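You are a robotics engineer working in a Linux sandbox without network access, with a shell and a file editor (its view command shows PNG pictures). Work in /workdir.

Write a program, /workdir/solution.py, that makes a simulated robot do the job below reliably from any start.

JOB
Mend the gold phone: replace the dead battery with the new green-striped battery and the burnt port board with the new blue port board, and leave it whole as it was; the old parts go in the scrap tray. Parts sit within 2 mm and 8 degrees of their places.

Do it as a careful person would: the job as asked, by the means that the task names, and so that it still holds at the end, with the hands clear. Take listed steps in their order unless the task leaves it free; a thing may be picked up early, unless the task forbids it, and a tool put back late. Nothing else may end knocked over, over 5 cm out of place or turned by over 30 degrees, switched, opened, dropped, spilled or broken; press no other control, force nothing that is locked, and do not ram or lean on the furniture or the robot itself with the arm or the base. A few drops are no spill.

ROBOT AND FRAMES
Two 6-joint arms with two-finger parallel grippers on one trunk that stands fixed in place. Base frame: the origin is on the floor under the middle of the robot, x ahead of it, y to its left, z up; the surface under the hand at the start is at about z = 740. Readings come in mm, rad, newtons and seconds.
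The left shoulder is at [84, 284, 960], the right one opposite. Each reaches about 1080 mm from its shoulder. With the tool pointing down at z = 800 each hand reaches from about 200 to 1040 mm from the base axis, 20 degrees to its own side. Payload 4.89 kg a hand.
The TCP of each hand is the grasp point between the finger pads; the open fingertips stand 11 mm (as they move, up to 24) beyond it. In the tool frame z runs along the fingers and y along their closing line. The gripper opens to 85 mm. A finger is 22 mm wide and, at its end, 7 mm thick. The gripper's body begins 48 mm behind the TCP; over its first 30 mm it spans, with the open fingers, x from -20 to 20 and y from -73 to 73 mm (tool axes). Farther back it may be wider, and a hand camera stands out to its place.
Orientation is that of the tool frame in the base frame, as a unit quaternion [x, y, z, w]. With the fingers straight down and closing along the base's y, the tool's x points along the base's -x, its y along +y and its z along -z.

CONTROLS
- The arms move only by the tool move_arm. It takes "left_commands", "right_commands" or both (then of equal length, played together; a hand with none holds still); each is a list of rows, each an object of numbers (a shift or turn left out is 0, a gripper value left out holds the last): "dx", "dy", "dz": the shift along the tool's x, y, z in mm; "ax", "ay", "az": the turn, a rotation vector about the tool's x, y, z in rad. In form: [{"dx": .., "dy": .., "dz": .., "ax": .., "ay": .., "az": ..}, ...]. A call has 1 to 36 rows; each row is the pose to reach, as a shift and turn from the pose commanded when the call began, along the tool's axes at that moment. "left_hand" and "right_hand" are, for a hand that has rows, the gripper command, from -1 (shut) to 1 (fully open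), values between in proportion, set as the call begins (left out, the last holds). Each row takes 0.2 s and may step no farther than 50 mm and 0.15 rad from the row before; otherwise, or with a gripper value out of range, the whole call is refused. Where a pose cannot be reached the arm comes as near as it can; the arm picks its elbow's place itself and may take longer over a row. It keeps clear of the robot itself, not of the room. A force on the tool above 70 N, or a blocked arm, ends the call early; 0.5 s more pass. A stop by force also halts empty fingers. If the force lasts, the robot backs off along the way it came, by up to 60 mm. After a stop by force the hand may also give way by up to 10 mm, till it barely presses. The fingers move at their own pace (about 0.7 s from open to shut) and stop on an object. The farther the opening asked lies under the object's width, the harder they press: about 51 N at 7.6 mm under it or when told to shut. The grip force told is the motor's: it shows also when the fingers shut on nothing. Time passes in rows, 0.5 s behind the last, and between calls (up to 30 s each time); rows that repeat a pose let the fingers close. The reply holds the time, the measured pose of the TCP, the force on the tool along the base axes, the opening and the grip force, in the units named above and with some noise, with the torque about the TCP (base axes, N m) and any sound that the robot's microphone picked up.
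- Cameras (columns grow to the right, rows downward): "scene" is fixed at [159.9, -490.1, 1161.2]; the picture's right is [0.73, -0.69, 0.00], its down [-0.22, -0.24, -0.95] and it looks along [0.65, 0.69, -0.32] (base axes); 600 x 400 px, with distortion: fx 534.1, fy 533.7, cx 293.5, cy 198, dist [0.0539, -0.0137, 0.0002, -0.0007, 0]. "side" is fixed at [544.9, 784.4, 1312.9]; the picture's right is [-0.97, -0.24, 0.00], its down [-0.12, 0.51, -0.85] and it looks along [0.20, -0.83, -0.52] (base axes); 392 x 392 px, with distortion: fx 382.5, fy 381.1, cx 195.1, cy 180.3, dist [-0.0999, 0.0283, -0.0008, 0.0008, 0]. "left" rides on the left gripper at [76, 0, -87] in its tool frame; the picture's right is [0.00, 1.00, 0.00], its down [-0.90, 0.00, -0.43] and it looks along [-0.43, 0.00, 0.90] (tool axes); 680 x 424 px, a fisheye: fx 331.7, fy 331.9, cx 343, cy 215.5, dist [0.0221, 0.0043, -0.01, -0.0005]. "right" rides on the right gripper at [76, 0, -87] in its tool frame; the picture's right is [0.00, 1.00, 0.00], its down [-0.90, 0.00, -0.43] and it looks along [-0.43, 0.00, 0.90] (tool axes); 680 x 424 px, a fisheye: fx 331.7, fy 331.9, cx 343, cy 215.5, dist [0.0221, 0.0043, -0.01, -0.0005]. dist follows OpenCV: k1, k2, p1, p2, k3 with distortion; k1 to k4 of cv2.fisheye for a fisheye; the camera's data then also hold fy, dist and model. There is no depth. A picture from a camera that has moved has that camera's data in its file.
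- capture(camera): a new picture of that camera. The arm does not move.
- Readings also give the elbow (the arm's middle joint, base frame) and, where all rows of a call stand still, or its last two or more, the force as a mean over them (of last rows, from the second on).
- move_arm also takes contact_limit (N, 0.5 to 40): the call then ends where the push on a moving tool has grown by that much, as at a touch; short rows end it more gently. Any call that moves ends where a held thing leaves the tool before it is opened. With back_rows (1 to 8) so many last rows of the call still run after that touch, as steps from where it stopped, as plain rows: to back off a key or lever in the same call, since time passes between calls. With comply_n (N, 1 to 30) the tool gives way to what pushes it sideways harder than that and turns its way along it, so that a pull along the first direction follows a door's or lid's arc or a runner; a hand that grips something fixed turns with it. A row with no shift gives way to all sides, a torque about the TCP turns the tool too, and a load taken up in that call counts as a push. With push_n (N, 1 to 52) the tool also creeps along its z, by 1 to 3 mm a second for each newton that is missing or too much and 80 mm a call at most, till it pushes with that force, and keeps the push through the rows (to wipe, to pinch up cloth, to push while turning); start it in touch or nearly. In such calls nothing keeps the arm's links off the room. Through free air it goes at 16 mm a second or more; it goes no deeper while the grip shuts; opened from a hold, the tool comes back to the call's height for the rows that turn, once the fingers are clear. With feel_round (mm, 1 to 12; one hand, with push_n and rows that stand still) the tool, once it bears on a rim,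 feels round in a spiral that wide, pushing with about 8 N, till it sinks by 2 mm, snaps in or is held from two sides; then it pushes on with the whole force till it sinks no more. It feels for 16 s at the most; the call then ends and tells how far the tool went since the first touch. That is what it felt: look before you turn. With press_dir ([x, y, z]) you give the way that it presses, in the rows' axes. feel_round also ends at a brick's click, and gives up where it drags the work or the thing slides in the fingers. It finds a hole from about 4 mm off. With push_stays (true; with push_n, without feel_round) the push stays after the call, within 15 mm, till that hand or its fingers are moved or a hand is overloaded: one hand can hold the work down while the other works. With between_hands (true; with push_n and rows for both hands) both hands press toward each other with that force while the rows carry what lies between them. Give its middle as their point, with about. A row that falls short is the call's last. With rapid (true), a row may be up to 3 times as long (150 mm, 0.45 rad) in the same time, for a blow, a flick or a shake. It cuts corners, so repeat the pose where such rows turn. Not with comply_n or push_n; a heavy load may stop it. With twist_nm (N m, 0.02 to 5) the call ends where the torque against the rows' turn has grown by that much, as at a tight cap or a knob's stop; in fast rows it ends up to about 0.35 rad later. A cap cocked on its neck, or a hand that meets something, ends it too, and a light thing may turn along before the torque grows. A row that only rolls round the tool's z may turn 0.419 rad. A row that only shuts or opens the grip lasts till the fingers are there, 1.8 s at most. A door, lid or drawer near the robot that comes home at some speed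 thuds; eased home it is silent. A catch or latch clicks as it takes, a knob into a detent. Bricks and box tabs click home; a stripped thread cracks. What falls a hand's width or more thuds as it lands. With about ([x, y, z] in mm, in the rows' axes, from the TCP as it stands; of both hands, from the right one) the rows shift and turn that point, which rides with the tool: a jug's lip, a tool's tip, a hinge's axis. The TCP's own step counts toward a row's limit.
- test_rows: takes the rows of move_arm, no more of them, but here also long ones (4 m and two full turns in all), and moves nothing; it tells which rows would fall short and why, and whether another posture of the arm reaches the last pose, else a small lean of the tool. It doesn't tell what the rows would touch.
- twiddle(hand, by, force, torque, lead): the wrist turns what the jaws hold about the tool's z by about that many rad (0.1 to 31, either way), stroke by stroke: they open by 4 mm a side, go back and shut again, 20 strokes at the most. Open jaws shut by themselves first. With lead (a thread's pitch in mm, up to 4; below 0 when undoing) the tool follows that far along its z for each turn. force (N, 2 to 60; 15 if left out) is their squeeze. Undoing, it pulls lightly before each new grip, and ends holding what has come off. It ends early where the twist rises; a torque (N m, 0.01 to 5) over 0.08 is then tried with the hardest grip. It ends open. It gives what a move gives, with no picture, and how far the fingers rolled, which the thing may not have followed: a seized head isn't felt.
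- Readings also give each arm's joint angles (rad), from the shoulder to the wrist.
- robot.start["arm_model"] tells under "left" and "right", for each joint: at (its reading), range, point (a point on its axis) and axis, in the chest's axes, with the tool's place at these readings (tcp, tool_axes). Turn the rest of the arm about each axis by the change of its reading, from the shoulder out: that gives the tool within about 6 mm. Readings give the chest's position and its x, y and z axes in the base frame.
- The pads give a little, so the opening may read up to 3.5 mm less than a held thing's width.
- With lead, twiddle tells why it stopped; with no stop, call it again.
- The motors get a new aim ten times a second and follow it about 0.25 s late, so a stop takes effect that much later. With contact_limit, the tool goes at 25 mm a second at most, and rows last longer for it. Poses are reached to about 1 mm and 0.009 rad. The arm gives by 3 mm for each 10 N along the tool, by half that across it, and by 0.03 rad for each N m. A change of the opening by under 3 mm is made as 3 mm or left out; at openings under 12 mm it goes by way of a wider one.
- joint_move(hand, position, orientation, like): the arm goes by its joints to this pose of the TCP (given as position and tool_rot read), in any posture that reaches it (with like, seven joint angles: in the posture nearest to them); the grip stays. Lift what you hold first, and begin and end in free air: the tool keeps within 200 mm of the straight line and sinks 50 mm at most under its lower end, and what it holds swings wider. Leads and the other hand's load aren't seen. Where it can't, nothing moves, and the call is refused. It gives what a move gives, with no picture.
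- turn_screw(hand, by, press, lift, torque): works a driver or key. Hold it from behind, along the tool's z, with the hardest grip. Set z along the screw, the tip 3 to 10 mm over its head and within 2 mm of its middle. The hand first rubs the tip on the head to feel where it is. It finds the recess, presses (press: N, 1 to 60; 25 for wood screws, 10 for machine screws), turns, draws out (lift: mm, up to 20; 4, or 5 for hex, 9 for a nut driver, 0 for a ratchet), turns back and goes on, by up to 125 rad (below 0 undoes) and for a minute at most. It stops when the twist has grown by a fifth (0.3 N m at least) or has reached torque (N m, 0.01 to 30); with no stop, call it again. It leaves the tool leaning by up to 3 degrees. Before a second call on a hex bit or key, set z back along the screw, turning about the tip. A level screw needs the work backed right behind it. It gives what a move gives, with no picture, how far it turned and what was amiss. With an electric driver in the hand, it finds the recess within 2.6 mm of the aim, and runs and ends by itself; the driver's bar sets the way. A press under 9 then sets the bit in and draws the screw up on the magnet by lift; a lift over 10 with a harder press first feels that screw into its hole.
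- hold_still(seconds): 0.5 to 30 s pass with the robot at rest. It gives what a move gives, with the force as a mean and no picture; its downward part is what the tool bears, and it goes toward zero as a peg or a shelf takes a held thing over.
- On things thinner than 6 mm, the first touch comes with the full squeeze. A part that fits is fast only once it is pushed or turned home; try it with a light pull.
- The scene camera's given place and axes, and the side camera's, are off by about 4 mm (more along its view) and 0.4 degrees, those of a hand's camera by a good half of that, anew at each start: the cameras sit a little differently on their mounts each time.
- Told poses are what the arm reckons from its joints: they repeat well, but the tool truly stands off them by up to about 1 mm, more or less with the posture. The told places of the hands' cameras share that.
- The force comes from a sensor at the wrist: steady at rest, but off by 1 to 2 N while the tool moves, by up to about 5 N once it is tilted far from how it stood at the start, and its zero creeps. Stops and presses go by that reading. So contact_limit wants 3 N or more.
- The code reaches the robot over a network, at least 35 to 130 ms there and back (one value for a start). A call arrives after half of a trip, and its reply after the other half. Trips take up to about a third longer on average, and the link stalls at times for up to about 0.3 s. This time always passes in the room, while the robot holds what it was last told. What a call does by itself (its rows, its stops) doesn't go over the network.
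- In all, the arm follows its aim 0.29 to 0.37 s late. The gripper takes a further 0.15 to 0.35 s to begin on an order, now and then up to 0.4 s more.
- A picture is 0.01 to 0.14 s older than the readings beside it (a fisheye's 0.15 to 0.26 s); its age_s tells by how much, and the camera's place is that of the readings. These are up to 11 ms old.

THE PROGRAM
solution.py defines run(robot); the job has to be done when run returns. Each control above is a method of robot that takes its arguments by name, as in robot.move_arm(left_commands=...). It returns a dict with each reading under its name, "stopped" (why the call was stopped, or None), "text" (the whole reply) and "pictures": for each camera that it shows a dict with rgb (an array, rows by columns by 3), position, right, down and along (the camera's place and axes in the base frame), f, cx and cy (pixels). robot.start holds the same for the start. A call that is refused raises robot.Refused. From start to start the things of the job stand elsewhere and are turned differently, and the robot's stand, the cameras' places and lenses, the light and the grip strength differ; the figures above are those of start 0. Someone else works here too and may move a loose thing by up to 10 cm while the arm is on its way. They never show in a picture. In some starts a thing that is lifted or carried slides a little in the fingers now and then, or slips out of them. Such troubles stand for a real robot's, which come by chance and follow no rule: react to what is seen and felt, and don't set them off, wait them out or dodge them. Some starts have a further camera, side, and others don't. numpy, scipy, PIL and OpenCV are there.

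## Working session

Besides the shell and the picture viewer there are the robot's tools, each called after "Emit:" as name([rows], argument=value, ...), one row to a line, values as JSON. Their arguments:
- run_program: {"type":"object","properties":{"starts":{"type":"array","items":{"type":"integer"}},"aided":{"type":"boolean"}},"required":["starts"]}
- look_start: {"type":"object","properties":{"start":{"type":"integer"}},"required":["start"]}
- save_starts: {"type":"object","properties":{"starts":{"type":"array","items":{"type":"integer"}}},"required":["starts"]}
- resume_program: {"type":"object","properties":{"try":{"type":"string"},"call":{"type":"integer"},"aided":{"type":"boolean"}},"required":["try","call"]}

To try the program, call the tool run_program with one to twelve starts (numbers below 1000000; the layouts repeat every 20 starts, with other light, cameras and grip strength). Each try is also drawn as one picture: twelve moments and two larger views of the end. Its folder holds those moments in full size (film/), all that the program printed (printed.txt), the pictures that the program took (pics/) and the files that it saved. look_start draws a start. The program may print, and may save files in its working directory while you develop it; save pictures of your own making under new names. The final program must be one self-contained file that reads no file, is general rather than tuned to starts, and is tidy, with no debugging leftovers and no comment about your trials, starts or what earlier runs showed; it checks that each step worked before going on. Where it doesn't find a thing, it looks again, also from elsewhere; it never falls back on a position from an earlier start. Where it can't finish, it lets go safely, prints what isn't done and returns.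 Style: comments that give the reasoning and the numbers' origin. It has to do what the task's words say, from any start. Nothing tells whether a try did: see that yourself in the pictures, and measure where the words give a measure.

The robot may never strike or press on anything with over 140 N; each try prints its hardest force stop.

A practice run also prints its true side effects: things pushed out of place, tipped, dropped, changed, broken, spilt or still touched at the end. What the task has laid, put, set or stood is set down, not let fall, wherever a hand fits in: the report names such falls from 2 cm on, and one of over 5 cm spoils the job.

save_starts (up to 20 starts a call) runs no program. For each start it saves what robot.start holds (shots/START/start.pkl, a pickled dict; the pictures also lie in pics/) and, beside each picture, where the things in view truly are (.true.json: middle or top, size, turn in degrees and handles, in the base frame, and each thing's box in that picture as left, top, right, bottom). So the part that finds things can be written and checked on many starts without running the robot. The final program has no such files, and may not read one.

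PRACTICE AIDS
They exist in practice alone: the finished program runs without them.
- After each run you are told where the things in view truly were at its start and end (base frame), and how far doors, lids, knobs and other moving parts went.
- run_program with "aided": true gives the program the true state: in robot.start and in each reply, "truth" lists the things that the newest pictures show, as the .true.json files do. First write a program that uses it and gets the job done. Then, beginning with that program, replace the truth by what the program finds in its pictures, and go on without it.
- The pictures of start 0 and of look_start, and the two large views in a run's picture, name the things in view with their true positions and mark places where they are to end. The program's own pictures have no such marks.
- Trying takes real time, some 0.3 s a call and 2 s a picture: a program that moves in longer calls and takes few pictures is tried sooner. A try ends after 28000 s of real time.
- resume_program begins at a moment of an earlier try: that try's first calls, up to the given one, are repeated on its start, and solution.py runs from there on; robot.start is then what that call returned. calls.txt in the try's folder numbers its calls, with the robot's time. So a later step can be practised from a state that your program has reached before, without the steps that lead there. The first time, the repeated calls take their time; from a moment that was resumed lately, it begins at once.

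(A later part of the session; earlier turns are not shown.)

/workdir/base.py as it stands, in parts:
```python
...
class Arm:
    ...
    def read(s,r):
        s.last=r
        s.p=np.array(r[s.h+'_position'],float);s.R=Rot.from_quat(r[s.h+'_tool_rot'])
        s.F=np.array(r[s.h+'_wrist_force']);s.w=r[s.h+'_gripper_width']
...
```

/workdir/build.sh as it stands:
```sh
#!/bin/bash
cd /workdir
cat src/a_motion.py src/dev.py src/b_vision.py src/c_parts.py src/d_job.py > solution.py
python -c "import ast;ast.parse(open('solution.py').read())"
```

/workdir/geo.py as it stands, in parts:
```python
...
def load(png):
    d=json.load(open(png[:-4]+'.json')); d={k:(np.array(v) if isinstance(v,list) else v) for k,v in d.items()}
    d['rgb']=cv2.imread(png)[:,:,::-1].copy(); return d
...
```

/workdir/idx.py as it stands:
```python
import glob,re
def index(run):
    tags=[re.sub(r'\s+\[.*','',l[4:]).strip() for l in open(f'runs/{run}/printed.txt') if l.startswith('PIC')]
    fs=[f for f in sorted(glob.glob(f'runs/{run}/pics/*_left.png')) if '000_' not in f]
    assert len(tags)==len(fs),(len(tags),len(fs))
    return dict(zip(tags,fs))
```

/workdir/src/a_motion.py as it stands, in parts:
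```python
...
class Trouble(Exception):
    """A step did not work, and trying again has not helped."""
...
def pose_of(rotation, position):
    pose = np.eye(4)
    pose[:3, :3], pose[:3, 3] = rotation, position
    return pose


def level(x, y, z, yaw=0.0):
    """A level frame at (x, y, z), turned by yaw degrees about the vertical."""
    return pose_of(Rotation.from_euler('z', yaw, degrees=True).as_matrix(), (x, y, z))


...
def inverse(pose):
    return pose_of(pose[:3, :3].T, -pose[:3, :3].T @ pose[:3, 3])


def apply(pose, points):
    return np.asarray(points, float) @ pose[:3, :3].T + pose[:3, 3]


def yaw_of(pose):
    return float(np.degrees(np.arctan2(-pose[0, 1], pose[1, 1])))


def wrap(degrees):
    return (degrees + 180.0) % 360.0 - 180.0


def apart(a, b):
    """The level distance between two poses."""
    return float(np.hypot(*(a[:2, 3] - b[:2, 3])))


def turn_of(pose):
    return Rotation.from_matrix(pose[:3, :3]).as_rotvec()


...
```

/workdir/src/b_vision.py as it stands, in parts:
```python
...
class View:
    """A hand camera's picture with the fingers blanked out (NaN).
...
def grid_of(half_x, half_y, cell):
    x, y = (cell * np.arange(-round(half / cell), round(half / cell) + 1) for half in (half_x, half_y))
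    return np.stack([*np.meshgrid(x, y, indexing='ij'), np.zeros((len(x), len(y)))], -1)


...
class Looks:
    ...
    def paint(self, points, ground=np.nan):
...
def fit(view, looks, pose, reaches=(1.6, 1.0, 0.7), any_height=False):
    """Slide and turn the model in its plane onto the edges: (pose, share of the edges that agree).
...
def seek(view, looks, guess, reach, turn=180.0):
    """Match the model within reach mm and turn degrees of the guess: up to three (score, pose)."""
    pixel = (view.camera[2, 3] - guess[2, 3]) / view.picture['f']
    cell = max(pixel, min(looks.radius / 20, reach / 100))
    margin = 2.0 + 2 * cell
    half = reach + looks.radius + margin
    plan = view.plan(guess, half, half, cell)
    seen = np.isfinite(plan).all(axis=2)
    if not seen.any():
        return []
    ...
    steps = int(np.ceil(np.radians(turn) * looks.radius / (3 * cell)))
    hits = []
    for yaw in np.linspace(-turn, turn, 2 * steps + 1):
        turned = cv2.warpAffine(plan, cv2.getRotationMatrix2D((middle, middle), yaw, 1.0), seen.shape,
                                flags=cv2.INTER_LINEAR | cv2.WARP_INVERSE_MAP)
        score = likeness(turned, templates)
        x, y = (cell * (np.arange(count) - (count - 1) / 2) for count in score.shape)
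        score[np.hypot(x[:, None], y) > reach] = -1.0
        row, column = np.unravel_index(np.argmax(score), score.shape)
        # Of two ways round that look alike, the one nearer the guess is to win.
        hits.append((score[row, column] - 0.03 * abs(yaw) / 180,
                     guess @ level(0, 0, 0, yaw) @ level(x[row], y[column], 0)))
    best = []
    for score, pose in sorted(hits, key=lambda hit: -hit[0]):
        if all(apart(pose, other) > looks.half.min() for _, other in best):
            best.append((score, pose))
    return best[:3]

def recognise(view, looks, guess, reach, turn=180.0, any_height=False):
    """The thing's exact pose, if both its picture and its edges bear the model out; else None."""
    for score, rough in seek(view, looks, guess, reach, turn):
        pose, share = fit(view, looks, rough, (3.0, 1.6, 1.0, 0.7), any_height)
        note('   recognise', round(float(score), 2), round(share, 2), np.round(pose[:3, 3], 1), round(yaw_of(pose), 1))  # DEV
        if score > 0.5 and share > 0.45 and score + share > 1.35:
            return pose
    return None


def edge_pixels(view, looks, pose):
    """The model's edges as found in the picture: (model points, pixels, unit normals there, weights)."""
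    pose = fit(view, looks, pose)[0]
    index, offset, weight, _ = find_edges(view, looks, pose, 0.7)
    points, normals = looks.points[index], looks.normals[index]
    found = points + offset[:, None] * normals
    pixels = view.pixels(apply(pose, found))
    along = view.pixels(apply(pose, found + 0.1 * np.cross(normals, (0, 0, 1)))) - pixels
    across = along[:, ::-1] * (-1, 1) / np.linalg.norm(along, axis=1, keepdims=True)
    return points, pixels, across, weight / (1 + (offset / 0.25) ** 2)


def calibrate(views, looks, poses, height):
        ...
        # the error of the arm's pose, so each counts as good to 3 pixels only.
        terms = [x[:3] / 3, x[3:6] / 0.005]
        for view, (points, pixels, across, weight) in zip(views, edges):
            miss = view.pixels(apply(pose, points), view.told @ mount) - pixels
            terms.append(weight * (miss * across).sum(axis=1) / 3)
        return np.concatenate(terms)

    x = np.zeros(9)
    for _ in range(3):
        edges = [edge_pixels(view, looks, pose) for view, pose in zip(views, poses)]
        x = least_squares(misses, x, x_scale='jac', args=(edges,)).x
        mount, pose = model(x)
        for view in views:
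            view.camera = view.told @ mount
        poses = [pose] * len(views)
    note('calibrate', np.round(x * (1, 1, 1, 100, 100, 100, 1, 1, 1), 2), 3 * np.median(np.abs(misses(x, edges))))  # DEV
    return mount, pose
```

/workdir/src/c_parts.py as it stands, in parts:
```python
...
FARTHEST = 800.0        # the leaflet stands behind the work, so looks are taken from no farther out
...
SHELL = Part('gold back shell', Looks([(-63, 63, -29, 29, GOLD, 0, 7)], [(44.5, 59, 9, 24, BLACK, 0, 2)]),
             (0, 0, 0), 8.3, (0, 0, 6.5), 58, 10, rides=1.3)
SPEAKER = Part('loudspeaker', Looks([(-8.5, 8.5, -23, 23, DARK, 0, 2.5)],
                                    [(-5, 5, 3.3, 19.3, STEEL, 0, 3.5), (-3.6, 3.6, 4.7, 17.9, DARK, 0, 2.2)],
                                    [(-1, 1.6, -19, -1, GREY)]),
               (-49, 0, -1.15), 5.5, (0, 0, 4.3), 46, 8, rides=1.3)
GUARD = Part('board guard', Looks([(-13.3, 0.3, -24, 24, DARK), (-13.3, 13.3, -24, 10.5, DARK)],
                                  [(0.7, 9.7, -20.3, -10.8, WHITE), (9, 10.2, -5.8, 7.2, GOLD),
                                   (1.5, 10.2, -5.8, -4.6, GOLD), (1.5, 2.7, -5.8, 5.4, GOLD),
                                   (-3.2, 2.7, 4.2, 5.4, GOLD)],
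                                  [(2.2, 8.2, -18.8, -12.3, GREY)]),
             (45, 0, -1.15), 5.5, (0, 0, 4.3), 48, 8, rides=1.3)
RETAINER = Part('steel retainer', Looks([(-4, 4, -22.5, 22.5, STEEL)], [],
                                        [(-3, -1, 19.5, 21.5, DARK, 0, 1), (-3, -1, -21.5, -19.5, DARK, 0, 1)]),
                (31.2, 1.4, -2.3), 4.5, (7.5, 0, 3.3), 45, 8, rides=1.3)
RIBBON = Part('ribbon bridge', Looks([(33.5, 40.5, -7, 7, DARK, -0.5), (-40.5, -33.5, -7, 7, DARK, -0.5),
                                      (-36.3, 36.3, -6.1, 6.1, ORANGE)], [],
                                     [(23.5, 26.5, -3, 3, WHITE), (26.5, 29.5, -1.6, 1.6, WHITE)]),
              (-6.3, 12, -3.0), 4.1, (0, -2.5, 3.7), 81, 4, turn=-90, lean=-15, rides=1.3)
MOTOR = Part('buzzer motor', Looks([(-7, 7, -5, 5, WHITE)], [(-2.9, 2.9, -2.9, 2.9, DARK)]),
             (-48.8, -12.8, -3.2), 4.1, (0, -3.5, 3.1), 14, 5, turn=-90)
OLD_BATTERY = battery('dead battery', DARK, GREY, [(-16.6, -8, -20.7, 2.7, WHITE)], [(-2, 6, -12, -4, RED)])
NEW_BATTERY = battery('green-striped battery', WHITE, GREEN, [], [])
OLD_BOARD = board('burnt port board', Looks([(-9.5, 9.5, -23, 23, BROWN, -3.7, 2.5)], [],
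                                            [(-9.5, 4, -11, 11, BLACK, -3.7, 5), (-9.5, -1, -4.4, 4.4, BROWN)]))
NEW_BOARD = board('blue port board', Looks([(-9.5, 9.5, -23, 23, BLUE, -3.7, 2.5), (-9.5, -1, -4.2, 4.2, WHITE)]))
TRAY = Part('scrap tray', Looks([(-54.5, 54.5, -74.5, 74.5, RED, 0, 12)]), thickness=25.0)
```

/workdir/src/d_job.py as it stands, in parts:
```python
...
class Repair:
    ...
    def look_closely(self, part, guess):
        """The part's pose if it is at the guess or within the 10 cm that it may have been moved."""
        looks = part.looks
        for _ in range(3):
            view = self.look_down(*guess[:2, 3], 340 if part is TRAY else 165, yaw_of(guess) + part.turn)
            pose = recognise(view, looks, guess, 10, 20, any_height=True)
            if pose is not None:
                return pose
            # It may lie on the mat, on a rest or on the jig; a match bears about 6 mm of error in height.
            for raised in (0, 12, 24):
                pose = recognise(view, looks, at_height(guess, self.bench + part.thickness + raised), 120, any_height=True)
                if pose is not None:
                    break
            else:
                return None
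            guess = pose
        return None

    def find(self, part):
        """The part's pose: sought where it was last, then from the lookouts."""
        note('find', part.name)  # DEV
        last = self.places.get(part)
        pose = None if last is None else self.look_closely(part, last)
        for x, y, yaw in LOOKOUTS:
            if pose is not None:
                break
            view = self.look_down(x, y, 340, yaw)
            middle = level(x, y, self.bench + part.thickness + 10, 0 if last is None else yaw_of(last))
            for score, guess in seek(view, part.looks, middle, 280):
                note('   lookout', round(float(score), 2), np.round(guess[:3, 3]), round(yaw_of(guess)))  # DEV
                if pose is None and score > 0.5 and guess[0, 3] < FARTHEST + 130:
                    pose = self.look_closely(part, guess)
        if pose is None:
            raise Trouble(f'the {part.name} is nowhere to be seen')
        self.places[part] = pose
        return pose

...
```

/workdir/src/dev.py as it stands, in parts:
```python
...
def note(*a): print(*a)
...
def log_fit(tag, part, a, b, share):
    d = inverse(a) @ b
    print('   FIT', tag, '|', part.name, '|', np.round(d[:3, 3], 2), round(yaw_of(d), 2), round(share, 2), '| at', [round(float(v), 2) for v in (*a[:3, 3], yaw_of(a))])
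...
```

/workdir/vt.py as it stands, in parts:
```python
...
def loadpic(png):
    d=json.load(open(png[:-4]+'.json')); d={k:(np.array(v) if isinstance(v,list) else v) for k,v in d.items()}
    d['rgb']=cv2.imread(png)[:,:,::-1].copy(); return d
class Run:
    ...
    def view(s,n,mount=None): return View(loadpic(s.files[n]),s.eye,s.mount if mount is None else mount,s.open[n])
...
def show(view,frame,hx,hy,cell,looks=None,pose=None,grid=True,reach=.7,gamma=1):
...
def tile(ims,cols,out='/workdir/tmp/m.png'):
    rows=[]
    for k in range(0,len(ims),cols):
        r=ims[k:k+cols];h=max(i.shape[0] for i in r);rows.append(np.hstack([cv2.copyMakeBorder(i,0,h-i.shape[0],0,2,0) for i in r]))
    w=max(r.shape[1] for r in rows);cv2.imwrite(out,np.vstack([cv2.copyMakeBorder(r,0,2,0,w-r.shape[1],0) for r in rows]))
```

Emit:
run_program(starts=[0])

```text
start 0: the program crashed; ended at 52 s after 27 calls; force stops 0; side effects: none; picture: runs/025_start0/film.png
truly, at the start (base frame, mm): green-striped battery middle [670.0, 27.0, 755.0], turned -100.0 degrees; blue port board middle [650.0, -64.0, 755.0], turned -100.0 degrees; phone mid frame middle [739.0, 147.0, 765.0], turned -90.0 degrees; gold back shell middle [739.0, 147.0, 767.0], turned -90.0 degrees; scrap top [825.0, -62.0, 744.0], turned -112.0 degrees; rubber press pad middle [677.0, -382.0, 757.0], turned -90.0 degrees; ribbed rest middle [759.0, 347.0, 745.0], turned -90.0 degrees; new display middle [572.0, -382.0, 753.0], turned 180.0 degrees; display rest middle [622.0, -382.0, 746.0], turned -90.0 degrees; spares rest middle [658.0, -19.0, 746.0], turned -100.0 degrees; yellow sim card middle [681.0, 575.0, 753.0], turned -90.0 degrees; coin motor middle [754.0, 567.0, 755.0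], turned -90.0 degrees; scrap tray middle [825.0, -62.0, 752.0], turned -112.0 degrees; white torch module middle [754.0, 619.0, 755.0], turned -90.0 degrees; steel board shield middle [831.0, 575.0, 755.0], turned -90.0 degrees; ringer speaker middle [681.0, 647.0, 755.0], turned -90.0 degrees
truly, at the end (base frame, mm): green-striped battery middle [670.0, 27.0, 755.0], turned -100.0 degrees; blue port board middle [650.0, -64.0, 755.0], turned -100.0 degrees; phone mid frame middle [739.0, 147.0, 765.0], turned -90.0 degrees; gold back shell middle [739.0, 147.0, 767.0], turned -90.0 degrees; scrap top [825.0, -62.0, 744.0], turned -112.0 degrees; spares rest middle [658.0, -19.0, 746.0], turned -100.0 degrees; scrap tray middle [825.0, -62.0, 752.0], turned -112.0 degrees; ribbed rest middle [759.0, 347.0, 745.0], turned -90.0 degrees; leaflet middle [1032.0, 147.0, 873.0], turned -90.0 degrees; new display middle [572.0, -382.0, 753.0], turned 180.0 degrees; red frame middle [637.0, -617.0, 756.0], turned 180.0 degrees; display rest middle [622.0, -382.0, 746.0], turned -90.0 degrees; rubber press pad middle [677.0, -382.0, 757.0], turned -90.0 degrees; drip tray middle [807.0, -427.0, 749.0], turned -90.0 degrees
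find gold back shell
PIC 1 85.2 [680.1 170.6 972.8]
   lookout 0.9 [742. 147. 758.] 0
PIC 2 85.2 [781.7 147.  797.2]
   recognise 0.59 1.0 [741.  148.1 768.7] -0.1
   lookout 0.54 [841. -21. 758.] -21
   lookout 0.5 [679.  -6. 758.] -76
   lower [ 0.15 -0.21  2.65] [ 0.    0.11 -0.28] [ 0.2 -0.2  0.6]
PIC 3 85.2 [741.1 188.6 792.5]
   recognise 0.83 1.0 [738.9 148.2 769.2] -0.1
PIC 4 85.2 [781.1 147.5 792.4]
   recognise 0.82 0.98 [740.9 148.2 768.9] -0.2
PIC 5 85.2 [771.4  67.3 792.3]
   recognise 0.58 0.77 [737.9 145.8 771.3] -0.3
PIC 6 85.2 [771.7 227.5 791.9]
   recognise 0.55 0.77 [737.4 149.7 771.4] -0.0
PIC 7 85.2 [755.5 147.6 813.3]
   recognise 0.85 0.95 [741.6 147.8 769.2] -0.2
PIC 8 85.2 [740.5 133.8 812.5]
   recognise 0.68 0.75 [739.4 147.1 772.5] -1.0
PIC 9 85.2 [740.3 107.7 792.5]
   recognise 0.7 0.59 [739.4 146.  771.8] -0.2
Traceback (most recent call last):
  File "solution.py", line 851, in run
    job.survey_phone()
    ~~~~~~~~~~~~~~~~^^
  File "solution.py", line 661, in survey_phone
    raise Mishap('the phone could not be measured')
<run_path>.Mishap: the phone could not be measured
```

```bash
cd /workdir; python - <<'EOF'
s=open('src/b_vision.py').read()
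a=s.index('def recognise(');b=s.index('def edge_pixels(')
s=s[:a]+'''def resemblance(view, looks, pose):
    """How well what shows of the thing at this pose agrees with the model's colours, up to 1."""
    cell = max(0.4, looks.radius / 60)
    grid = grid_of(*(looks.half + 1.5), cell)
    plan, model = view.colours(apply(pose, grid)), looks.paint(grid)
    seen, inside = np.isfinite(plan[..., 0]), np.isfinite(model[..., 0])
    if np.mean(seen[inside]) < 0.4:
        return 0.0
    # The model is dimmed or brightened as a whole, and compared pixel by pixel.
    plan, model = plan[seen & inside], model[seen & inside]
    gain = np.clip(np.median(plan.sum(axis=1) / model.sum(axis=1)), 0.45, 1.5)
    error = np.linalg.norm(plan - gain * model, axis=1) / np.linalg.norm(plan + gain * model + 20, axis=1)
    return float(np.mean(np.exp(-(error / 0.15) ** 2)))


def recognise(view, looks, guess, reach, turn=180.0, any_height=False):
    """The thing's exact pose, if both its colours and its edges bear the model out; else None."""
    for score, rough in seek(view, looks, guess, reach, turn):
        pose, share = fit(view, looks, rough, (3.0, 1.6, 1.0, 0.7), any_height)
        colours = resemblance(view, looks, pose)
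        note('   recognise', round(float(score), 2), round(share, 2), round(colours, 2), np.round(pose[:3, 3], 1), round(yaw_of(pose), 1))  # DEV
        if min(score, share, colours) > 0.45 and score + share + colours > 1.9:
            return pose
    return None


'''+s[b:]
open('src/b_vision.py','w').write(s)
EOF
cat > old.py <<'EOF'
from vt import *
from idx import index
import pickle
C=pickle.load(open('tmp/cal.pkl','rb'))
EYE=pose_of(np.column_stack([(0,1,0),(-.9026,0,-.4306),(-.4306,0,.9026)]),(75,0,-87.1))
def oview(s,tag,w=85):
    return View(loadpic(index(f'022_start{s}')[tag]),EYE,C[s][0],w)
OLD=dict(shell=SHELL,speaker=SPEAKER,guard=GUARD,retainer=RETAINER,ribbon=RIBBON,battery=OLD_BATTERY,motor=MOTOR,board=OLD_BOARD)
EOF
cat > n2.py <<'EOF'
from old import *
import vt
vt.note=lambda *a:None
prev=dict(shell='closed 0',speaker='after shell 0',guard='after speaker 0',retainer='after guard 0',ribbon='after retainer 0',battery='after ribbon 0',motor='after battery 0',board='after motor 0')
c=147
spots=dict(shell=(550,c+290),speaker=(600,c+60),guard=(600,c+140),retainer=(600,c+210),ribbon=(500,c+70),battery=(500,c+150),motor=(520,c+215),board=(470,c+215))
def cands(v,P,g,reach):
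    o=''
    for a,p in seek(v,P.looks,g,reach):
        q,sh=fit(v,P.looks,p,(3,1.6,1,.7),True)
        o+=' | %.2f %.2f %.2f d%4.0f z%3.0f %4.0f'%(a,sh,resemblance(v,P.looks,q),apart(q,g),q[2,3]-g[2,3],yaw_of(q))
    return o
for n,P in OLD.items():
  for s in (0,16,7):
    print('%2d %-9s seat'%(s,n),cands(oview(s,prev[n]),P,C[s][1]@P.seat,120))
  for s in (0,16):
    print('%2d %-9s mat '%(s,n),cands(oview(s,n+' parked top'),P,level(*spots[n],740+P.thickness),120))
EOF
python n2.py
```

```text
 0 shell     seat  | 0.85 0.99 0.83 d   0 z  0    0 | 0.36 0.14 0.39 d  47 z  1   74 | 0.32 0.35 0.21 d 104 z -3  -90
16 shell     seat  | 0.85 0.98 0.82 d   0 z -0    0 | 0.39 0.22 0.09 d 120 z  3  -72 | 0.33 0.04 0.46 d  38 z  1   49
 7 shell     seat  | 0.85 0.92 0.83 d   0 z -0    0 | 0.38 0.20 0.36 d  48 z  0  -90 | 0.33 0.08 0.00 d 119 z  3 -107
 0 shell     mat   | 0.87 0.96 0.89 d   1 z -1   -0 | 0.36 0.00 0.00 d 120 z  0  -91 | 0.31 0.14 0.41 d  37 z -2   90
16 shell     mat   | 0.90 0.93 0.89 d   2 z  0    0 | 0.35 0.00 0.00 d 120 z  0  -97 | 0.31 0.14 0.38 d  39 z -2   90
 0 speaker   seat  | 0.62 0.17 0.23 d  72 z  1   82 | 0.59 0.18 0.23 d  75 z  1 -100 | 0.53 1.00 0.83 d   0 z  0    1
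16 speaker   seat  | 0.55 1.00 0.85 d   0 z  1    0 | 0.53 0.09 0.58 d  65 z  4   89 | 0.49 0.09 0.53 d  81 z -1  -89
 7 speaker   seat  | 0.64 0.15 0.31 d  83 z  1   67 | 0.58 0.24 0.33 d  93 z  1 -112 | 0.54 0.13 0.58 d  64 z  3   90
 0 speaker   mat   | 0.89 0.91 0.85 d   2 z -0    0 | 0.52 0.28 0.29 d 115 z -5   73 | 0.51 0.24 0.31 d  79 z -0  -92
16 speaker   mat   | 0.87 0.84 0.86 d   2 z  1    0 | 0.51 0.20 0.26 d 111 z -7   76 | 0.46 0.26 0.33 d  78 z -0  -96
 0 guard     seat  | 0.59 0.93 0.83 d   0 z -0    0 | 0.56 0.09 0.51 d  57 z -2   89 | 0.51 0.11 0.47 d  49 z  1  -91
16 guard     seat  | 0.59 0.98 0.86 d   0 z -0   -0 | 0.56 0.17 0.57 d  49 z  0   90 | 0.51 0.10 0.49 d  48 z -2  -90
 7 guard     seat  | 0.59 0.97 0.84 d   0 z  1    0 | 0.55 0.09 0.54 d  59 z -3   89 | 0.50 0.10 0.51 d  46 z -1  -90
 0 guard     mat   | 0.88 0.99 0.87 d   1 z -0    0 | 0.63 0.15 0.61 d  83 z -6  167 | 0.50 0.13 0.31 d 114 z  1  -78
16 guard     mat   | 0.89 0.94 0.88 d   2 z  1    0 | 0.57 0.18 0.56 d  80 z -1  166 | 0.47 0.10 0.26 d 113 z -2  -62
 0 retainer  seat  | 0.65 0.45 0.90 d 107 z -2   -9 | 0.64 0.83 0.69 d 105 z -4    0 | 0.61 0.76 0.30 d  52 z  1  -90
16 retainer  seat  | 0.65 0.83 0.66 d 105 z -4    0 | 0.60 0.69 0.26 d  48 z 14  -85 | 0.48 0.19 0.60 d 116 z  1   -6
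 7 retainer  seat  | 0.62 0.83 0.70 d 105 z -3    0 | 0.61 0.86 0.20 d  53 z -0  -90 | 0.58 0.14 0.95 d 113 z -1   68
 0 retainer  mat   | 0.88 1.00 0.77 d   1 z  1    0 | 0.49 0.24 0.61 d  11 z -4    7 | 0.48 0.10 0.52 d  58 z -1   89
16 retainer  mat   | 0.90 1.00 0.76 d   2 z  0    0 | 0.46 0.56 0.55 d  18 z -1    0 | 0.45 0.07 0.50 d  56 z  1   90
 0 ribbon    seat  | 0.79 0.84 0.86 d   0 z  0    0 | 0.72 0.46 0.16 d  95 z  3  -10 | 0.57 0.49 0.15 d 119 z -1   90
16 ribbon    seat  | 0.81 0.81 0.83 d   1 z  0    0 | 0.55 0.49 0.17 d 120 z -2   90 | 0.39 0.26 0.46 d  72 z -0  -97
 7 ribbon    seat  | 0.82 0.79 0.83 d   0 z -1    0 | 0.68 0.35 0.20 d 109 z  3  -22 | 0.56 0.49 0.21 d 116 z -1   90
 0 ribbon    mat   | 0.91 1.00 0.80 d   2 z -0    1 | 0.32 0.00 0.00 d 104 z  0   20 | 0.28 0.15 0.36 d  27 z -2  -18
16 ribbon    mat   | 0.91 0.98 0.79 d   3 z  1    0 | 0.30 0.00 0.00 d  96 z  0   20 | 0.27 0.00 0.00 d 120 z  2   85
 0 battery   seat  | 0.60 0.75 0.72 d   0 z -0    0 | 0.47 0.26 0.42 d  80 z -6  -91 | 0.43 0.31 0.29 d  99 z -2   80
16 battery   seat  | 0.58 0.75 0.73 d   0 z  0    0 | 0.48 0.06 0.43 d  80 z -4  -95 | 0.44 0.30 0.40 d  48 z -1   93
 7 battery   seat  | 0.58 0.74 0.71 d   0 z  0   -0 | 0.47 0.07 0.44 d  80 z -6  -94 | 0.45 0.29 0.33 d 118 z -2   68
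 0 battery   mat   | 0.75 0.81 0.72 d   1 z  0    0 | 0.57 0.06 0.45 d  90 z  2  -14 | 0.49 0.01 0.41 d 110 z  2  159
16 battery   mat   | 0.77 0.81 0.73 d   3 z  1    0 | 0.52 0.27 0.53 d  98 z  8   93 | 0.49 0.06 0.32 d  80 z -0  -24
 0 motor     seat  | 0.94 1.00 0.73 d   1 z  1   -0 | 0.51 0.19 0.72 d  92 z  4  -90 | 0.50 0.24 0.72 d  70 z  1   81
16 motor     seat  | 0.95 1.00 0.84 d   0 z -0   -1 | 0.50 0.19 0.72 d  92 z  1  -90 | 0.45 0.19 0.71 d  92 z -0   89
 7 motor     seat  | 0.94 1.00 0.86 d   1 z -3    0 | 0.50 0.19 0.70 d  92 z  1  -90 | 0.50 0.24 0.72 d 108 z  0   68
 0 motor     mat   | 0.94 1.00 0.79 d   1 z -3    1 | 0.62 0.66 0.46 d  85 z -0   91
16 motor     mat   | 0.92 1.00 0.84 d   1 z -7    0 | 0.60 0.66 0.39 d  90 z -2  -88
 0 board     seat  | 0.77 0.90 0.61 d   0 z  0    0 | 0.66 0.67 0.48 d  44 z  5   90 | 0.58 0.29 0.24 d  82 z -0   75
16 board     seat  | 0.78 0.98 0.62 d   0 z  1   -0 | 0.65 0.67 0.49 d  44 z  5   90 | 0.49 0.06 0.51 d  45 z  6   50
 7 board     seat  | 0.74 0.97 0.64 d   0 z  0    0 | 0.69 0.62 0.31 d  98 z  1   68 | 0.65 0.67 0.54 d  44 z  5   90
 0 board     mat   | 0.96 1.00 0.68 d   1 z  0    0 | 0.62 0.04 0.35 d  60 z  3  -83 | 0.62 0.33 0.36 d  52 z  9   90
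16 board     mat   | 0.94 0.97 0.68 d   1 z  1   -0 | 0.60 0.00 0.32 d  61 z  0   98 | 0.59 0.15 0.40 d  52 z 12  107
```

```bash
cd /workdir; python - <<'EOF'
s=open('src/b_vision.py').read()
a=s.index('        row, column = np.unravel_index(np.argmax(score)');b=s.index('def edge_pixels(')
s=s[:a]+'''        for _ in range(3):
            row, column = np.unravel_index(np.argmax(score), score.shape)
            # Of two ways round that look alike, the one nearer the guess is to win.
            hits.append((score[row, column] - 0.03 * abs(yaw) / 180,
                         guess @ level(0, 0, 0, yaw) @ level(x[row], y[column], 0)))
            cv2.circle(score, (int(column), int(row)), int(looks.radius / cell), -1.0, cv2.FILLED)
    best = []
    for score, pose in sorted(hits, key=lambda hit: -hit[0]):
        if score > 0.3 and len(best) < 12 and not any(alike(pose, other, looks.half.min(), 30) for other in best):
            best.append(pose)
    return best


def resemblance(view, looks, pose):
    """How well what shows at this pose agrees with the model, up to 1: (in colour, in pattern)."""
    cell = max(0.4, looks.radius / 60)
    grid = grid_of(*looks.half, cell)
    plan, model = view.colours(apply(pose, grid)), looks.paint(grid)
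    inside = cv2.erode(np.uint8(np.isfinite(model[..., 0])), np.ones((5, 5), np.uint8), borderValue=0) > 0
    use = inside & np.isfinite(plan[..., 0])
    if use.sum() < 0.4 * inside.sum():
        return 0.0, 0.0
    plan, model = plan[use], cv2.GaussianBlur(np.nan_to_num(model), (0, 0), 0.7)[use]
    # The model is dimmed or brightened as a whole; 15 % of error in a pixel is still a fair match.
    gain = np.clip(np.median(plan.sum(axis=1) / model.sum(axis=1)), 0.45, 1.5)
    error = np.linalg.norm(plan - gain * model, axis=1) / np.linalg.norm(plan + gain * model + 20, axis=1)
    # The pattern is what is left when light that changes evenly across the thing is taken out.
    x, y, _ = grid[use].T
    light = np.column_stack([np.ones_like(x), x, y, x * x, y * y])
    seen, meant = (each - light @ np.linalg.lstsq(light, each, rcond=None)[0] for each in (plan, model))
    pattern = np.sum(seen * meant) / (np.linalg.norm(seen) * np.linalg.norm(meant) + 1e-9)
    return float(np.mean(np.exp(-(error / 0.15) ** 2))), float(pattern)


def recognise(view, looks, guess, reach, turn=180.0, any_height=False):
    """The thing's exact pose, if its edges, colours and pattern all bear the model out; else None."""
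    found, best = None, 0.0
    for rough in seek(view, looks, guess, reach, turn):
        pose, share = fit(view, looks, rough, (3.0, 1.6, 1.0, 0.7), any_height)
        colour, pattern = resemblance(view, looks, pose)
        score = share + colour + pattern - 0.1 * abs(yaw_of(inverse(guess) @ pose)) / 180
        if share > 0.5 and colour > 0.45 and pattern > 0.3 and score > best:
            found, best = pose, score
        if share > 0.4: note('   recognise', round(share, 2), round(colour, 2), round(pattern, 2), np.round(pose[:3, 3], 1), round(yaw_of(pose), 1), '*' if found is pose else '')  # DEV
    return found


'''+s[b:]
s=s.replace('"""Match the model within reach mm and turn degrees of the guess: up to three (score, pose)."""','"""Match the model within reach mm and turn degrees of the guess: the likeliest poses, best first."""')
open('src/b_vision.py','w').write(s)
s=open('src/a_motion.py').read()
s=s.replace('''def turn_of(pose):''','''def alike(a, b, distance, degrees):
    return apart(a, b) < distance and abs(wrap(yaw_of(a) - yaw_of(b))) < degrees


def turn_of(pose):''',1)
open('src/a_motion.py','w').write(s)
EOF
cat > n2.py <<'EOF'
from old import *
prev=dict(shell='closed 0',speaker='after shell 0',guard='after speaker 0',retainer='after guard 0',ribbon='after retainer 0',battery='after ribbon 0',motor='after battery 0',board='after motor 0')
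c=147
spots=dict(shell=(550,c+290),speaker=(600,c+60),guard=(600,c+140),retainer=(600,c+210),ribbon=(500,c+70),battery=(500,c+150),motor=(520,c+215),board=(470,c+215))
def cands(v,P,g,reach):
    o=[]
    for k,p in enumerate(seek(v,P.looks,g,reach)):
        q,sh=fit(v,P.looks,p,(3,1.6,1,.7),True);c,pa=resemblance(v,P.looks,q)
        o.append((sh+c+pa,' | #%d %.2f %.2f %5.2f d%4.0f z%3.0f %4.0f'%(k,sh,c,pa,apart(q,g),q[2,3]-g[2,3],yaw_of(q))))
    return ''.join(x for _,x in sorted(o)[::-1][:4])
for n,P in OLD.items():
  for s in (0,16,7):
    print('%2d %-9s seat'%(s,n),cands(oview(s,prev[n]),P,C[s][1]@P.seat,120))
  for s in (0,16):
    print('%2d %-9s mat '%(s,n),cands(oview(s,n+' parked top'),P,level(*spots[n],740+P.thickness),120))
R=Run('024_start0')
for k,P,g in ((9,NEW_BATTERY,level(667,28,757)),(11,NEW_BOARD,level(651,-63,758)),(13,TRAY,level(825,-62,765)),(12,TRAY,level(825,-62,765))):
    print(P.name,cands(R.view(k),P,g,120))
EOF
python n2.py
```

```text
 0 shell     seat  | #0 0.99 0.85  0.85 d   0 z  0    0 | #1 0.51 0.76  0.26 d  18 z  0  180 | #2 0.14 0.64  0.37 d  15 z  1   32 | #3 0.14 0.42  0.28 d  47 z  1   74
16 shell     seat  | #0 0.98 0.84  0.85 d   0 z -0    0 | #1 0.42 0.75  0.27 d  19 z -0 -180 | #3 0.10 0.63  0.37 d  15 z  1   32 | #7 0.07 0.67  0.05 d  21 z  1  -32
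 7 shell     seat  | #0 0.92 0.85  0.82 d   0 z -0    0 | #1 0.56 0.77  0.28 d  18 z -0  180 | #2 0.10 0.65  0.36 d  14 z -0   31 | #5 0.06 0.70  0.05 d  21 z -2  -32
 0 shell     mat   | #0 0.96 0.91  0.85 d   1 z -1   -0 | #1 0.71 0.86  0.03 d   1 z -1  180 | #2 0.10 0.67  0.18 d   5 z  0   33 | #3 0.04 0.69  0.09 d  19 z -1  -32
16 shell     mat   | #0 0.93 0.92  0.85 d   2 z  0    0 | #1 0.71 0.87  0.03 d   2 z  0 -180 | #2 0.08 0.67  0.20 d   7 z  1   33 | #6 0.04 0.67  0.18 d  17 z  0 -150
 0 speaker   seat  | #5 1.00 0.85  0.93 d   0 z  0    1 | #8 0.33 0.36  0.23 d  92 z  1  -10 | #11 0.37 0.14  0.03 d 113 z  1  -10 | #6 0.08 0.37  0.08 d  58 z  4  -92
16 speaker   seat  | #0 1.00 0.86  0.93 d   0 z  1    0 | #4 0.09 0.53  0.18 d  81 z -1  -89 | #1 0.09 0.55  0.13 d  65 z  4   89 | #10 0.08 0.54  0.12 d  65 z -3  100
 7 speaker   seat  | #6 0.99 0.83  0.92 d   0 z  0    0 | #11 0.23 0.37  0.19 d 115 z -7  -16 | #5 0.13 0.61 -0.01 d  65 z -9   95 | #7 0.20 0.45  0.06 d  57 z  3   91
 0 speaker   mat   | #0 0.91 0.87  0.92 d   2 z -0    0 | #1 0.51 0.66 -0.13 d   2 z -0 -180 | #9 0.16 0.53  0.13 d 110 z  9   -2 | #5 0.23 0.43  0.13 d  98 z  1  180
16 speaker   mat   | #0 0.84 0.88  0.91 d   2 z  1    0 | #1 0.39 0.66 -0.12 d   2 z  1 -180 | #6 0.26 0.35  0.14 d  78 z -0  -96 | #10 0.08 0.54  0.09 d   4 z -1   35
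 0 guard     seat  | #0 0.93 0.89  0.93 d   0 z -0    0 | #7 0.18 0.51  0.53 d  18 z  0  -71 | #6 0.15 0.55  0.28 d  42 z  1  -91 | #1 0.09 0.53  0.35 d  57 z -2   89
16 guard     seat  | #0 0.98 0.90  0.93 d   0 z -0   -0 | #8 0.21 0.50  0.60 d  27 z -9  -94 | #9 0.16 0.51  0.50 d  17 z  5  -70 | #1 0.17 0.58  0.30 d  49 z  0   90
 7 guard     seat  | #0 0.97 0.87  0.91 d   0 z  1    0 | #8 0.16 0.50  0.50 d  18 z  3  -73 | #7 0.25 0.57  0.28 d  42 z  2  -91 | #10 0.09 0.60  0.37 d  70 z -5   93
 0 guard     mat   | #0 0.99 0.92  0.93 d   1 z -0    0 | #2 0.12 0.59  0.50 d   9 z  1  -27 | #4 0.32 0.62  0.12 d  11 z -0  178 | #3 0.40 0.60 -0.03 d  81 z -3    0
16 guard     mat   | #0 0.94 0.92  0.92 d   2 z  1    0 | #1 0.09 0.59  0.51 d   7 z -0  -29 | #4 0.32 0.63  0.12 d  13 z  2  178 | #3 0.41 0.60 -0.03 d  83 z -3    0
 0 retainer  seat  | #6 0.83 0.72  0.17 d 119 z -3    0 | #1 0.83 0.73  0.09 d 105 z -4    0 | #3 0.83 0.70  0.07 d 105 z -4 -180 | #10 0.83 0.68  0.05 d 119 z -3 -180
16 retainer  seat  | #0 0.83 0.74  0.16 d 105 z -4    0 | #1 0.83 0.70  0.02 d 105 z -4 -180 | #7 0.83 0.15  0.12 d  30 z  8   90 | #6 0.83 0.15  0.10 d  30 z  8  -90
 7 retainer  seat  | #0 0.83 0.74  0.14 d 105 z -3    0 | #4 0.78 0.66  0.23 d 113 z -9   -0 | #3 0.83 0.71  0.05 d 105 z -3 -180 | #9 0.78 0.68  0.00 d 113 z -9  180
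 0 retainer  mat   | #0 1.00 0.82  0.92 d   1 z  1    0 | #1 0.82 0.79  0.15 d   3 z  3  180 | #9 0.71 0.82  0.07 d 104 z -1  180 | #4 0.71 0.84  0.04 d  92 z -1 -180
16 retainer  mat   | #0 1.00 0.82  0.92 d   2 z  0    0 | #1 1.00 0.80 -0.11 d   2 z  0 -180 | #11 0.71 0.79  0.07 d 109 z -1 -180 | #5 0.71 0.80  0.06 d  90 z -0 -180
 0 ribbon    seat  | #0 0.84 0.88  0.93 d   0 z  0    0 | #1 0.84 0.82  0.57 d   0 z  0 -180 | #2 0.46 0.18  0.71 d  95 z  3  -10 | #3 0.46 0.19  0.64 d  95 z  3  170
16 ribbon    seat  | #0 0.81 0.84  0.91 d   1 z  0    0 | #1 0.81 0.79  0.56 d   1 z  0 -180 | #6 0.26 0.57  0.29 d  28 z -1  165 | #4 0.33 0.55  0.20 d  71 z -1  -94
 7 ribbon    seat  | #0 0.79 0.82  0.89 d   0 z -1    0 | #1 0.79 0.77  0.55 d   0 z -1 -180 | #9 0.30 0.58  0.29 d  24 z  4  166 | #4 0.49 0.23  0.34 d 116 z -1   90
 0 ribbon    mat   | #0 1.00 0.83  0.93 d   2 z -0    1 | #1 1.00 0.79  0.59 d   2 z -0 -179 | #2 0.21 0.32  0.10 d  40 z  0 -180 | #3 0.21 0.29  0.10 d  40 z  0    0
16 ribbon    mat   | #0 0.98 0.81  0.90 d   3 z  1    0 | #1 0.98 0.77  0.58 d   3 z  1 -180 | #3 0.22 0.31  0.10 d  42 z -0 -180 | #2 0.22 0.28  0.11 d  42 z -0    0
 0 battery   seat  | #0 0.75 0.75  0.69 d   0 z -0    0 | #10 0.27 0.40  0.36 d  48 z -2   92 | #5 0.18 0.47  0.24 d  41 z  8 -104 | #4 0.31 0.30  0.23 d  99 z -2   80
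16 battery   seat  | #0 0.75 0.75  0.67 d   0 z  0    0 | #2 0.30 0.41  0.36 d  48 z -1   93 | #4 0.11 0.50  0.14 d  39 z -1  -89 | #7 0.17 0.36  0.23 d  56 z -2   63
 7 battery   seat  | #0 0.74 0.72  0.66 d   0 z  0   -0 | #2 0.29 0.36  0.42 d 118 z -2   68 | #5 0.28 0.42  0.35 d  49 z -4   93 | #3 0.13 0.39  0.31 d 113 z -1   35
 0 battery   mat   | #0 0.81 0.74  0.70 d   1 z  0    0 | #2 0.17 0.54  0.43 d 105 z -1   99 | #11 0.11 0.54  0.15 d   4 z -1   33 | #8 0.16 0.40  0.24 d 101 z -3 -176
16 battery   mat   | #0 0.81 0.74  0.67 d   3 z  1    0 | #2 0.27 0.57  0.50 d  98 z  8   93 | #9 0.10 0.56  0.15 d   8 z -2   30 | #1 0.17 0.45  0.19 d  88 z  2    1
 0 motor     seat  | #0 1.00 0.81  0.92 d   1 z  1   -0 | #1 1.00 0.81  0.92 d   1 z  1  180 | #4 1.00 0.81  0.91 d   1 z  1   -0 | #8 1.00 0.81  0.91 d   1 z  1  180
16 motor     seat  | #6 1.00 0.90  0.94 d   0 z -0  179 | #3 1.00 0.90  0.94 d   0 z -0   -1 | #0 1.00 0.90  0.93 d   0 z -0   -1 | #1 1.00 0.90  0.93 d   0 z -0  179
 7 motor     seat  | #7 1.00 0.90  0.97 d   1 z -2 -180 | #6 1.00 0.90  0.97 d   1 z -2    0 | #1 1.00 0.90  0.96 d   1 z -3 -180 | #0 1.00 0.90  0.96 d   1 z -3    0
 0 motor     mat   | #1 1.00 0.87  0.97 d   1 z -3 -179 | #0 1.00 0.87  0.97 d   1 z -3    1 | #3 1.00 0.87  0.97 d   1 z -3    1 | #5 1.00 0.87  0.97 d   1 z -3 -179
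16 motor     mat   | #0 1.00 0.90  0.97 d   1 z -7    0 | #1 1.00 0.90  0.97 d   1 z -7 -180 | #3 0.39 0.76  0.69 d   1 z -5  -17 | #7 0.39 0.76  0.69 d   1 z -5  163
 0 board     seat  | #0 0.90 0.66  0.50 d   0 z  0    0 | #1 0.90 0.59  0.07 d   0 z  0 -180 | #3 0.67 0.50 -0.00 d  44 z  5  -90 | #2 0.67 0.50 -0.02 d  44 z  5   90
16 board     seat  | #0 0.98 0.67  0.49 d   0 z  1   -0 | #1 0.98 0.60  0.09 d   0 z  1  180 | #2 0.67 0.51 -0.03 d  44 z  5   90 | #3 0.67 0.51 -0.03 d  44 z  5  -90
 7 board     seat  | #0 0.97 0.68  0.46 d   0 z  0    0 | #1 0.97 0.61  0.07 d   0 z  0 -180 | #4 0.67 0.56 -0.03 d  44 z  5   90 | #5 0.67 0.56 -0.03 d  44 z  5  -90
 0 board     mat   | #0 1.00 0.73  0.54 d   1 z  0    0 | #1 1.00 0.63  0.09 d   1 z  0 -180 | #5 0.24 0.45  0.12 d   1 z  1   32 | #6 0.21 0.44  0.07 d   1 z  3  -29
16 board     mat   | #0 0.97 0.73  0.49 d   1 z  1   -0 | #1 0.97 0.63  0.11 d   1 z  1  180 | #6 0.27 0.49  0.10 d   1 z  3   29 | #5 0.17 0.47  0.10 d   2 z  3  -29
green-striped battery  | #0 0.77 0.92  0.84 d   0 z -1   -9 | #2 0.57 0.74  0.36 d   9 z  0  171 | #1 0.47 0.75  0.42 d   9 z -6  -99 | #3 0.39 0.66 -0.11 d   9 z  7   81
blue port board  | #0 0.92 0.84  0.80 d   0 z  0   -9 | #4 0.72 0.17  0.01 d  91 z -2   -9 | #3 0.06 0.62  0.12 d 118 z  2   73 | #7 0.10 0.65  0.04 d 119 z  1   91
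scrap tray  | #0 0.92 0.56 -0.04 d   2 z  2  -22 | #1 0.92 0.56 -0.04 d   2 z  2  158 | #5 0.10 0.51 -0.02 d   5 z -1  -52 | #4 0.06 0.52 -0.03 d   4 z -0    8
scrap tray  | #9 0.21 0.57 -0.03 d  42 z  0  151 | #7 0.21 0.57 -0.03 d  42 z  0  -29 | #0 0.13 0.53 -0.02 d  41 z -3   82 | #1 0.13 0.53 -0.02 d  41 z -3  -98
```

```bash
cd /workdir; python - <<'EOF'
s=open('src/b_vision.py').read()
a=s.index('def recognise(');b=s.index('def edge_pixels(')
s=s[:a]+'''def candidates(view, looks, guess, reach, turn=180.0, least_share=0.55):
    """The poses at which edges, colours and pattern all bear the model out, best first."""
    found = []
    for rough in seek(view, looks, guess, reach, turn):
        pose, share = fit(view, looks, rough, (3.0, 1.6, 1.0, 0.7), any_height=True)
        colour, pattern = resemblance(view, looks, pose)
        if share >= least_share and colour > 0.45 and pattern > 0.3:
            # Of two ways round that look alike, the one nearer the guess is to win.
            found.append((share + colour + pattern - 0.15 * abs(yaw_of(inverse(guess) @ pose)) / 180, pose))
        if share > least_share - .1 and pattern > .2: note('   cand', round(share, 2), round(colour, 2), round(pattern, 2), np.round(pose[:3, 3], 1), round(yaw_of(pose), 1))  # DEV
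    return [pose for _, pose in sorted(found, key=lambda each: -each[0])]


def recognise(view, looks, guess, reach, turn=180.0):
    return next(iter(candidates(view, looks, guess, reach, turn)), None)


'''+s[b:]
s=s.replace('''            # Of two ways round that look alike, the one nearer the guess is to win.
            hits.append((score[row, column] - 0.03 * abs(yaw) / 180,
                         guess @ level(0, 0, 0, yaw) @ level(x[row], y[column], 0)))
''','''            hits.append((score[row, column], guess @ level(0, 0, 0, yaw) @ level(x[row], y[column], 0)))
''')
s=s.replace("    return float(np.mean(np.exp(-(error / 0.15) ** 2))), float(pattern)","    return np.mean(np.exp(-(error / 0.15) ** 2)), pattern if len(looks.patches) > 1 else 1.0")
s=s.replace("if score > 0.3 and len(best)","if score > 0.15 and len(best)")
open('src/b_vision.py','w').write(s)
s=open('src/d_job.py').read()
s=s.replace(", any_height=True)",")")
a=s.index("            for score, guess in seek(view, part.looks, middle, 280):");b=s.index("        if pose is None:\n            raise Trouble(f'the {part.name} is nowhere")
s=s[:a]+'''            # From this far a pixel is a millimetre, too coarse to ask much of the edges.
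            for guess in candidates(view, part.looks, middle, 280, least_share=0.2)[:3]:
                if pose is None and guess[0, 3] < FARTHEST + 130:
                    pose = self.look_closely(part, guess)
'''+s[b:]
s=s.replace("            pose = recognise(view, SHELL.looks, rough, 12, 6)\n            if pose is not None:\n                views.append(view)\n                poses.append(pose)\n",
"            for pose in candidates(view, SHELL.looks, rough, 12, 6, least_share=0.35)[:1]:\n                views.append(view)\n                poses.append(pose)\n")
open('src/d_job.py','w').write(s)
EOF
./build.sh
cat > n3.py <<'EOF'
from old import *
prev=dict(shell='closed 0',speaker='after shell 0',guard='after speaker 0',retainer='after guard 0',ribbon='after retainer 0',battery='after ribbon 0',motor='after battery 0',board='after motor 0')
for s in (0,16,7):
    print('retainer',s);recognise(oview(s,prev['retainer']),RETAINER.looks,C[s][1]@RETAINER.seat,10,20)
R=Run('024_start0')
for P in (SHELL,NEW_BATTERY,NEW_BOARD,TRAY):
    print(P.name);candidates(R.view(1,np.eye(4)),P.looks,level(680,130,750+P.thickness),280,least_share=.2)
EOF
python n3.py
```

```text
retainer 0
   cand 1.0 0.92 0.79 [771.1 148.7 769.8] -0.3
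retainer 16
   cand 0.93 0.93 0.6 [768.2 146.6 775.3] 0.8
retainer 7
gold back shell
   cand 0.82 0.94 0.92 [739.9 146.2 769.5] -0.3
green-striped battery
   cand 0.53 0.92 0.87 [665.9  27.4 755.9] -10.0
   cand 0.49 0.74 0.32 [675.7  25.8 756.2] 170.0
   cand 0.43 0.72 0.41 [671.8  33.7 768.8] -100.2
   cand 0.17 0.77 0.49 [948.6 159.  753. ] -3.0
   cand 0.18 0.77 0.52 [947.2  50.  754.7] -1.5
blue port board
   cand 0.63 0.84 0.71 [649.8 -65.5 752. ] -8.7
   cand 0.14 0.64 0.54 [649.1 -67.6 750.9] -42.3
   cand 0.1 0.71 0.77 [649.8 -62.7 755.2] 22.0
   cand 0.51 0.38 0.53 [657.9 148.1 750.4] 0.2
scrap tray
   cand 0.18 0.52 1.0 [834.  -17.5 775.6] -21.1
   cand 0.18 0.52 1.0 [834.  -17.5 775.6] 158.9
   cand 0.45 0.01 1.0 [743.  345.8 770.3] -91.0
   cand 0.45 0.01 1.0 [743.  345.8 770.3] 89.0
```

```bash
cd /workdir; cat > n4.py <<'EOF'
from old import *
ims=[]
for s in (0,16,7):
    p=C[s][1]@RETAINER.seat
    for tag,w in (('after guard 0',85),('retainer hover',53),('retainer gripped',45),('retainer lifted',45),('retainer above mat',45)):
        v=oview(s,tag,w)
        if tag=='retainer gripped': held=inverse(v.tool)@p
        if tag in('retainer lifted','retainer above mat'): p=v.tool@held
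        q,sh=fit(v,RETAINER.looks,p);log_fit(tag,RETAINER,p,q,sh)
        ims.append(show(v,p,10,28,.1,RETAINER.looks,q))
tile([ims[i+5*j] for i in range(5) for j in range(3)],3)
EOF
python n4.py
```

```text
   FIT after guard 0 | steel retainer | [0.21 0.33 0.  ] -0.44 1.0 | at [771.2, 148.48, 768.69, 0.13]
   FIT retainer hover | steel retainer | [-0.1  -0.14  0.  ] -0.5 0.93 | at [771.2, 148.48, 768.69, 0.13]
   FIT retainer gripped | steel retainer | [0.38 0.   0.  ] -0.5 1.0 | at [771.2, 148.48, 768.69, 0.13]
   FIT retainer lifted | steel retainer | [ 0.44 -0.    0.  ] -0.23 0.96 | at [771.03, 148.47, 787.84, 0.13]
   FIT retainer above mat | steel retainer | [ 0.42 -0.    0.  ] -0.18 1.0 | at [601.07, 357.18, 745.93, 0.15]
   FIT after guard 0 | steel retainer | [0.07 0.7  0.  ] 0.55 0.88 | at [769.62, 146.9, 769.87, 0.23]
   FIT retainer hover | steel retainer | [-0.1   0.15  0.  ] -0.29 0.95 | at [769.62, 146.9, 769.87, 0.23]
   FIT retainer gripped | steel retainer | [ 0.95 -0.    0.  ] -0.08 1.0 | at [769.62, 146.9, 769.87, 0.23]
   FIT retainer lifted | steel retainer | [ 0.95 -0.    0.  ] -0.05 1.0 | at [769.19, 146.89, 787.95, 0.23]
   FIT retainer above mat | steel retainer | [ 0.95 -0.    0.  ] -0.01 1.0 | at [599.26, 355.29, 747.8, 0.18]
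   FIT after guard 0 | steel retainer | [-0.1 -0.7  0. ] 0.01 0.9 | at [771.54, 147.85, 768.9, 0.08]
   FIT retainer hover | steel retainer | [0.08 0.19 0.  ] -0.32 0.98 | at [771.54, 147.85, 768.9, 0.08]
   FIT retainer gripped | steel retainer | [0. 0. 0.] -1.3 0.86 | at [771.54, 147.85, 768.9, 0.08]
   FIT retainer lifted | steel retainer | [ 0.32  0.   -0.  ] -0.09 1.0 | at [771.93, 148.48, 788.89, 0.09]
   FIT retainer above mat | steel retainer | [ 0.29 -0.   -0.  ] 0.09 1.0 | at [602.08, 356.98, 746.93, 0.07]
```

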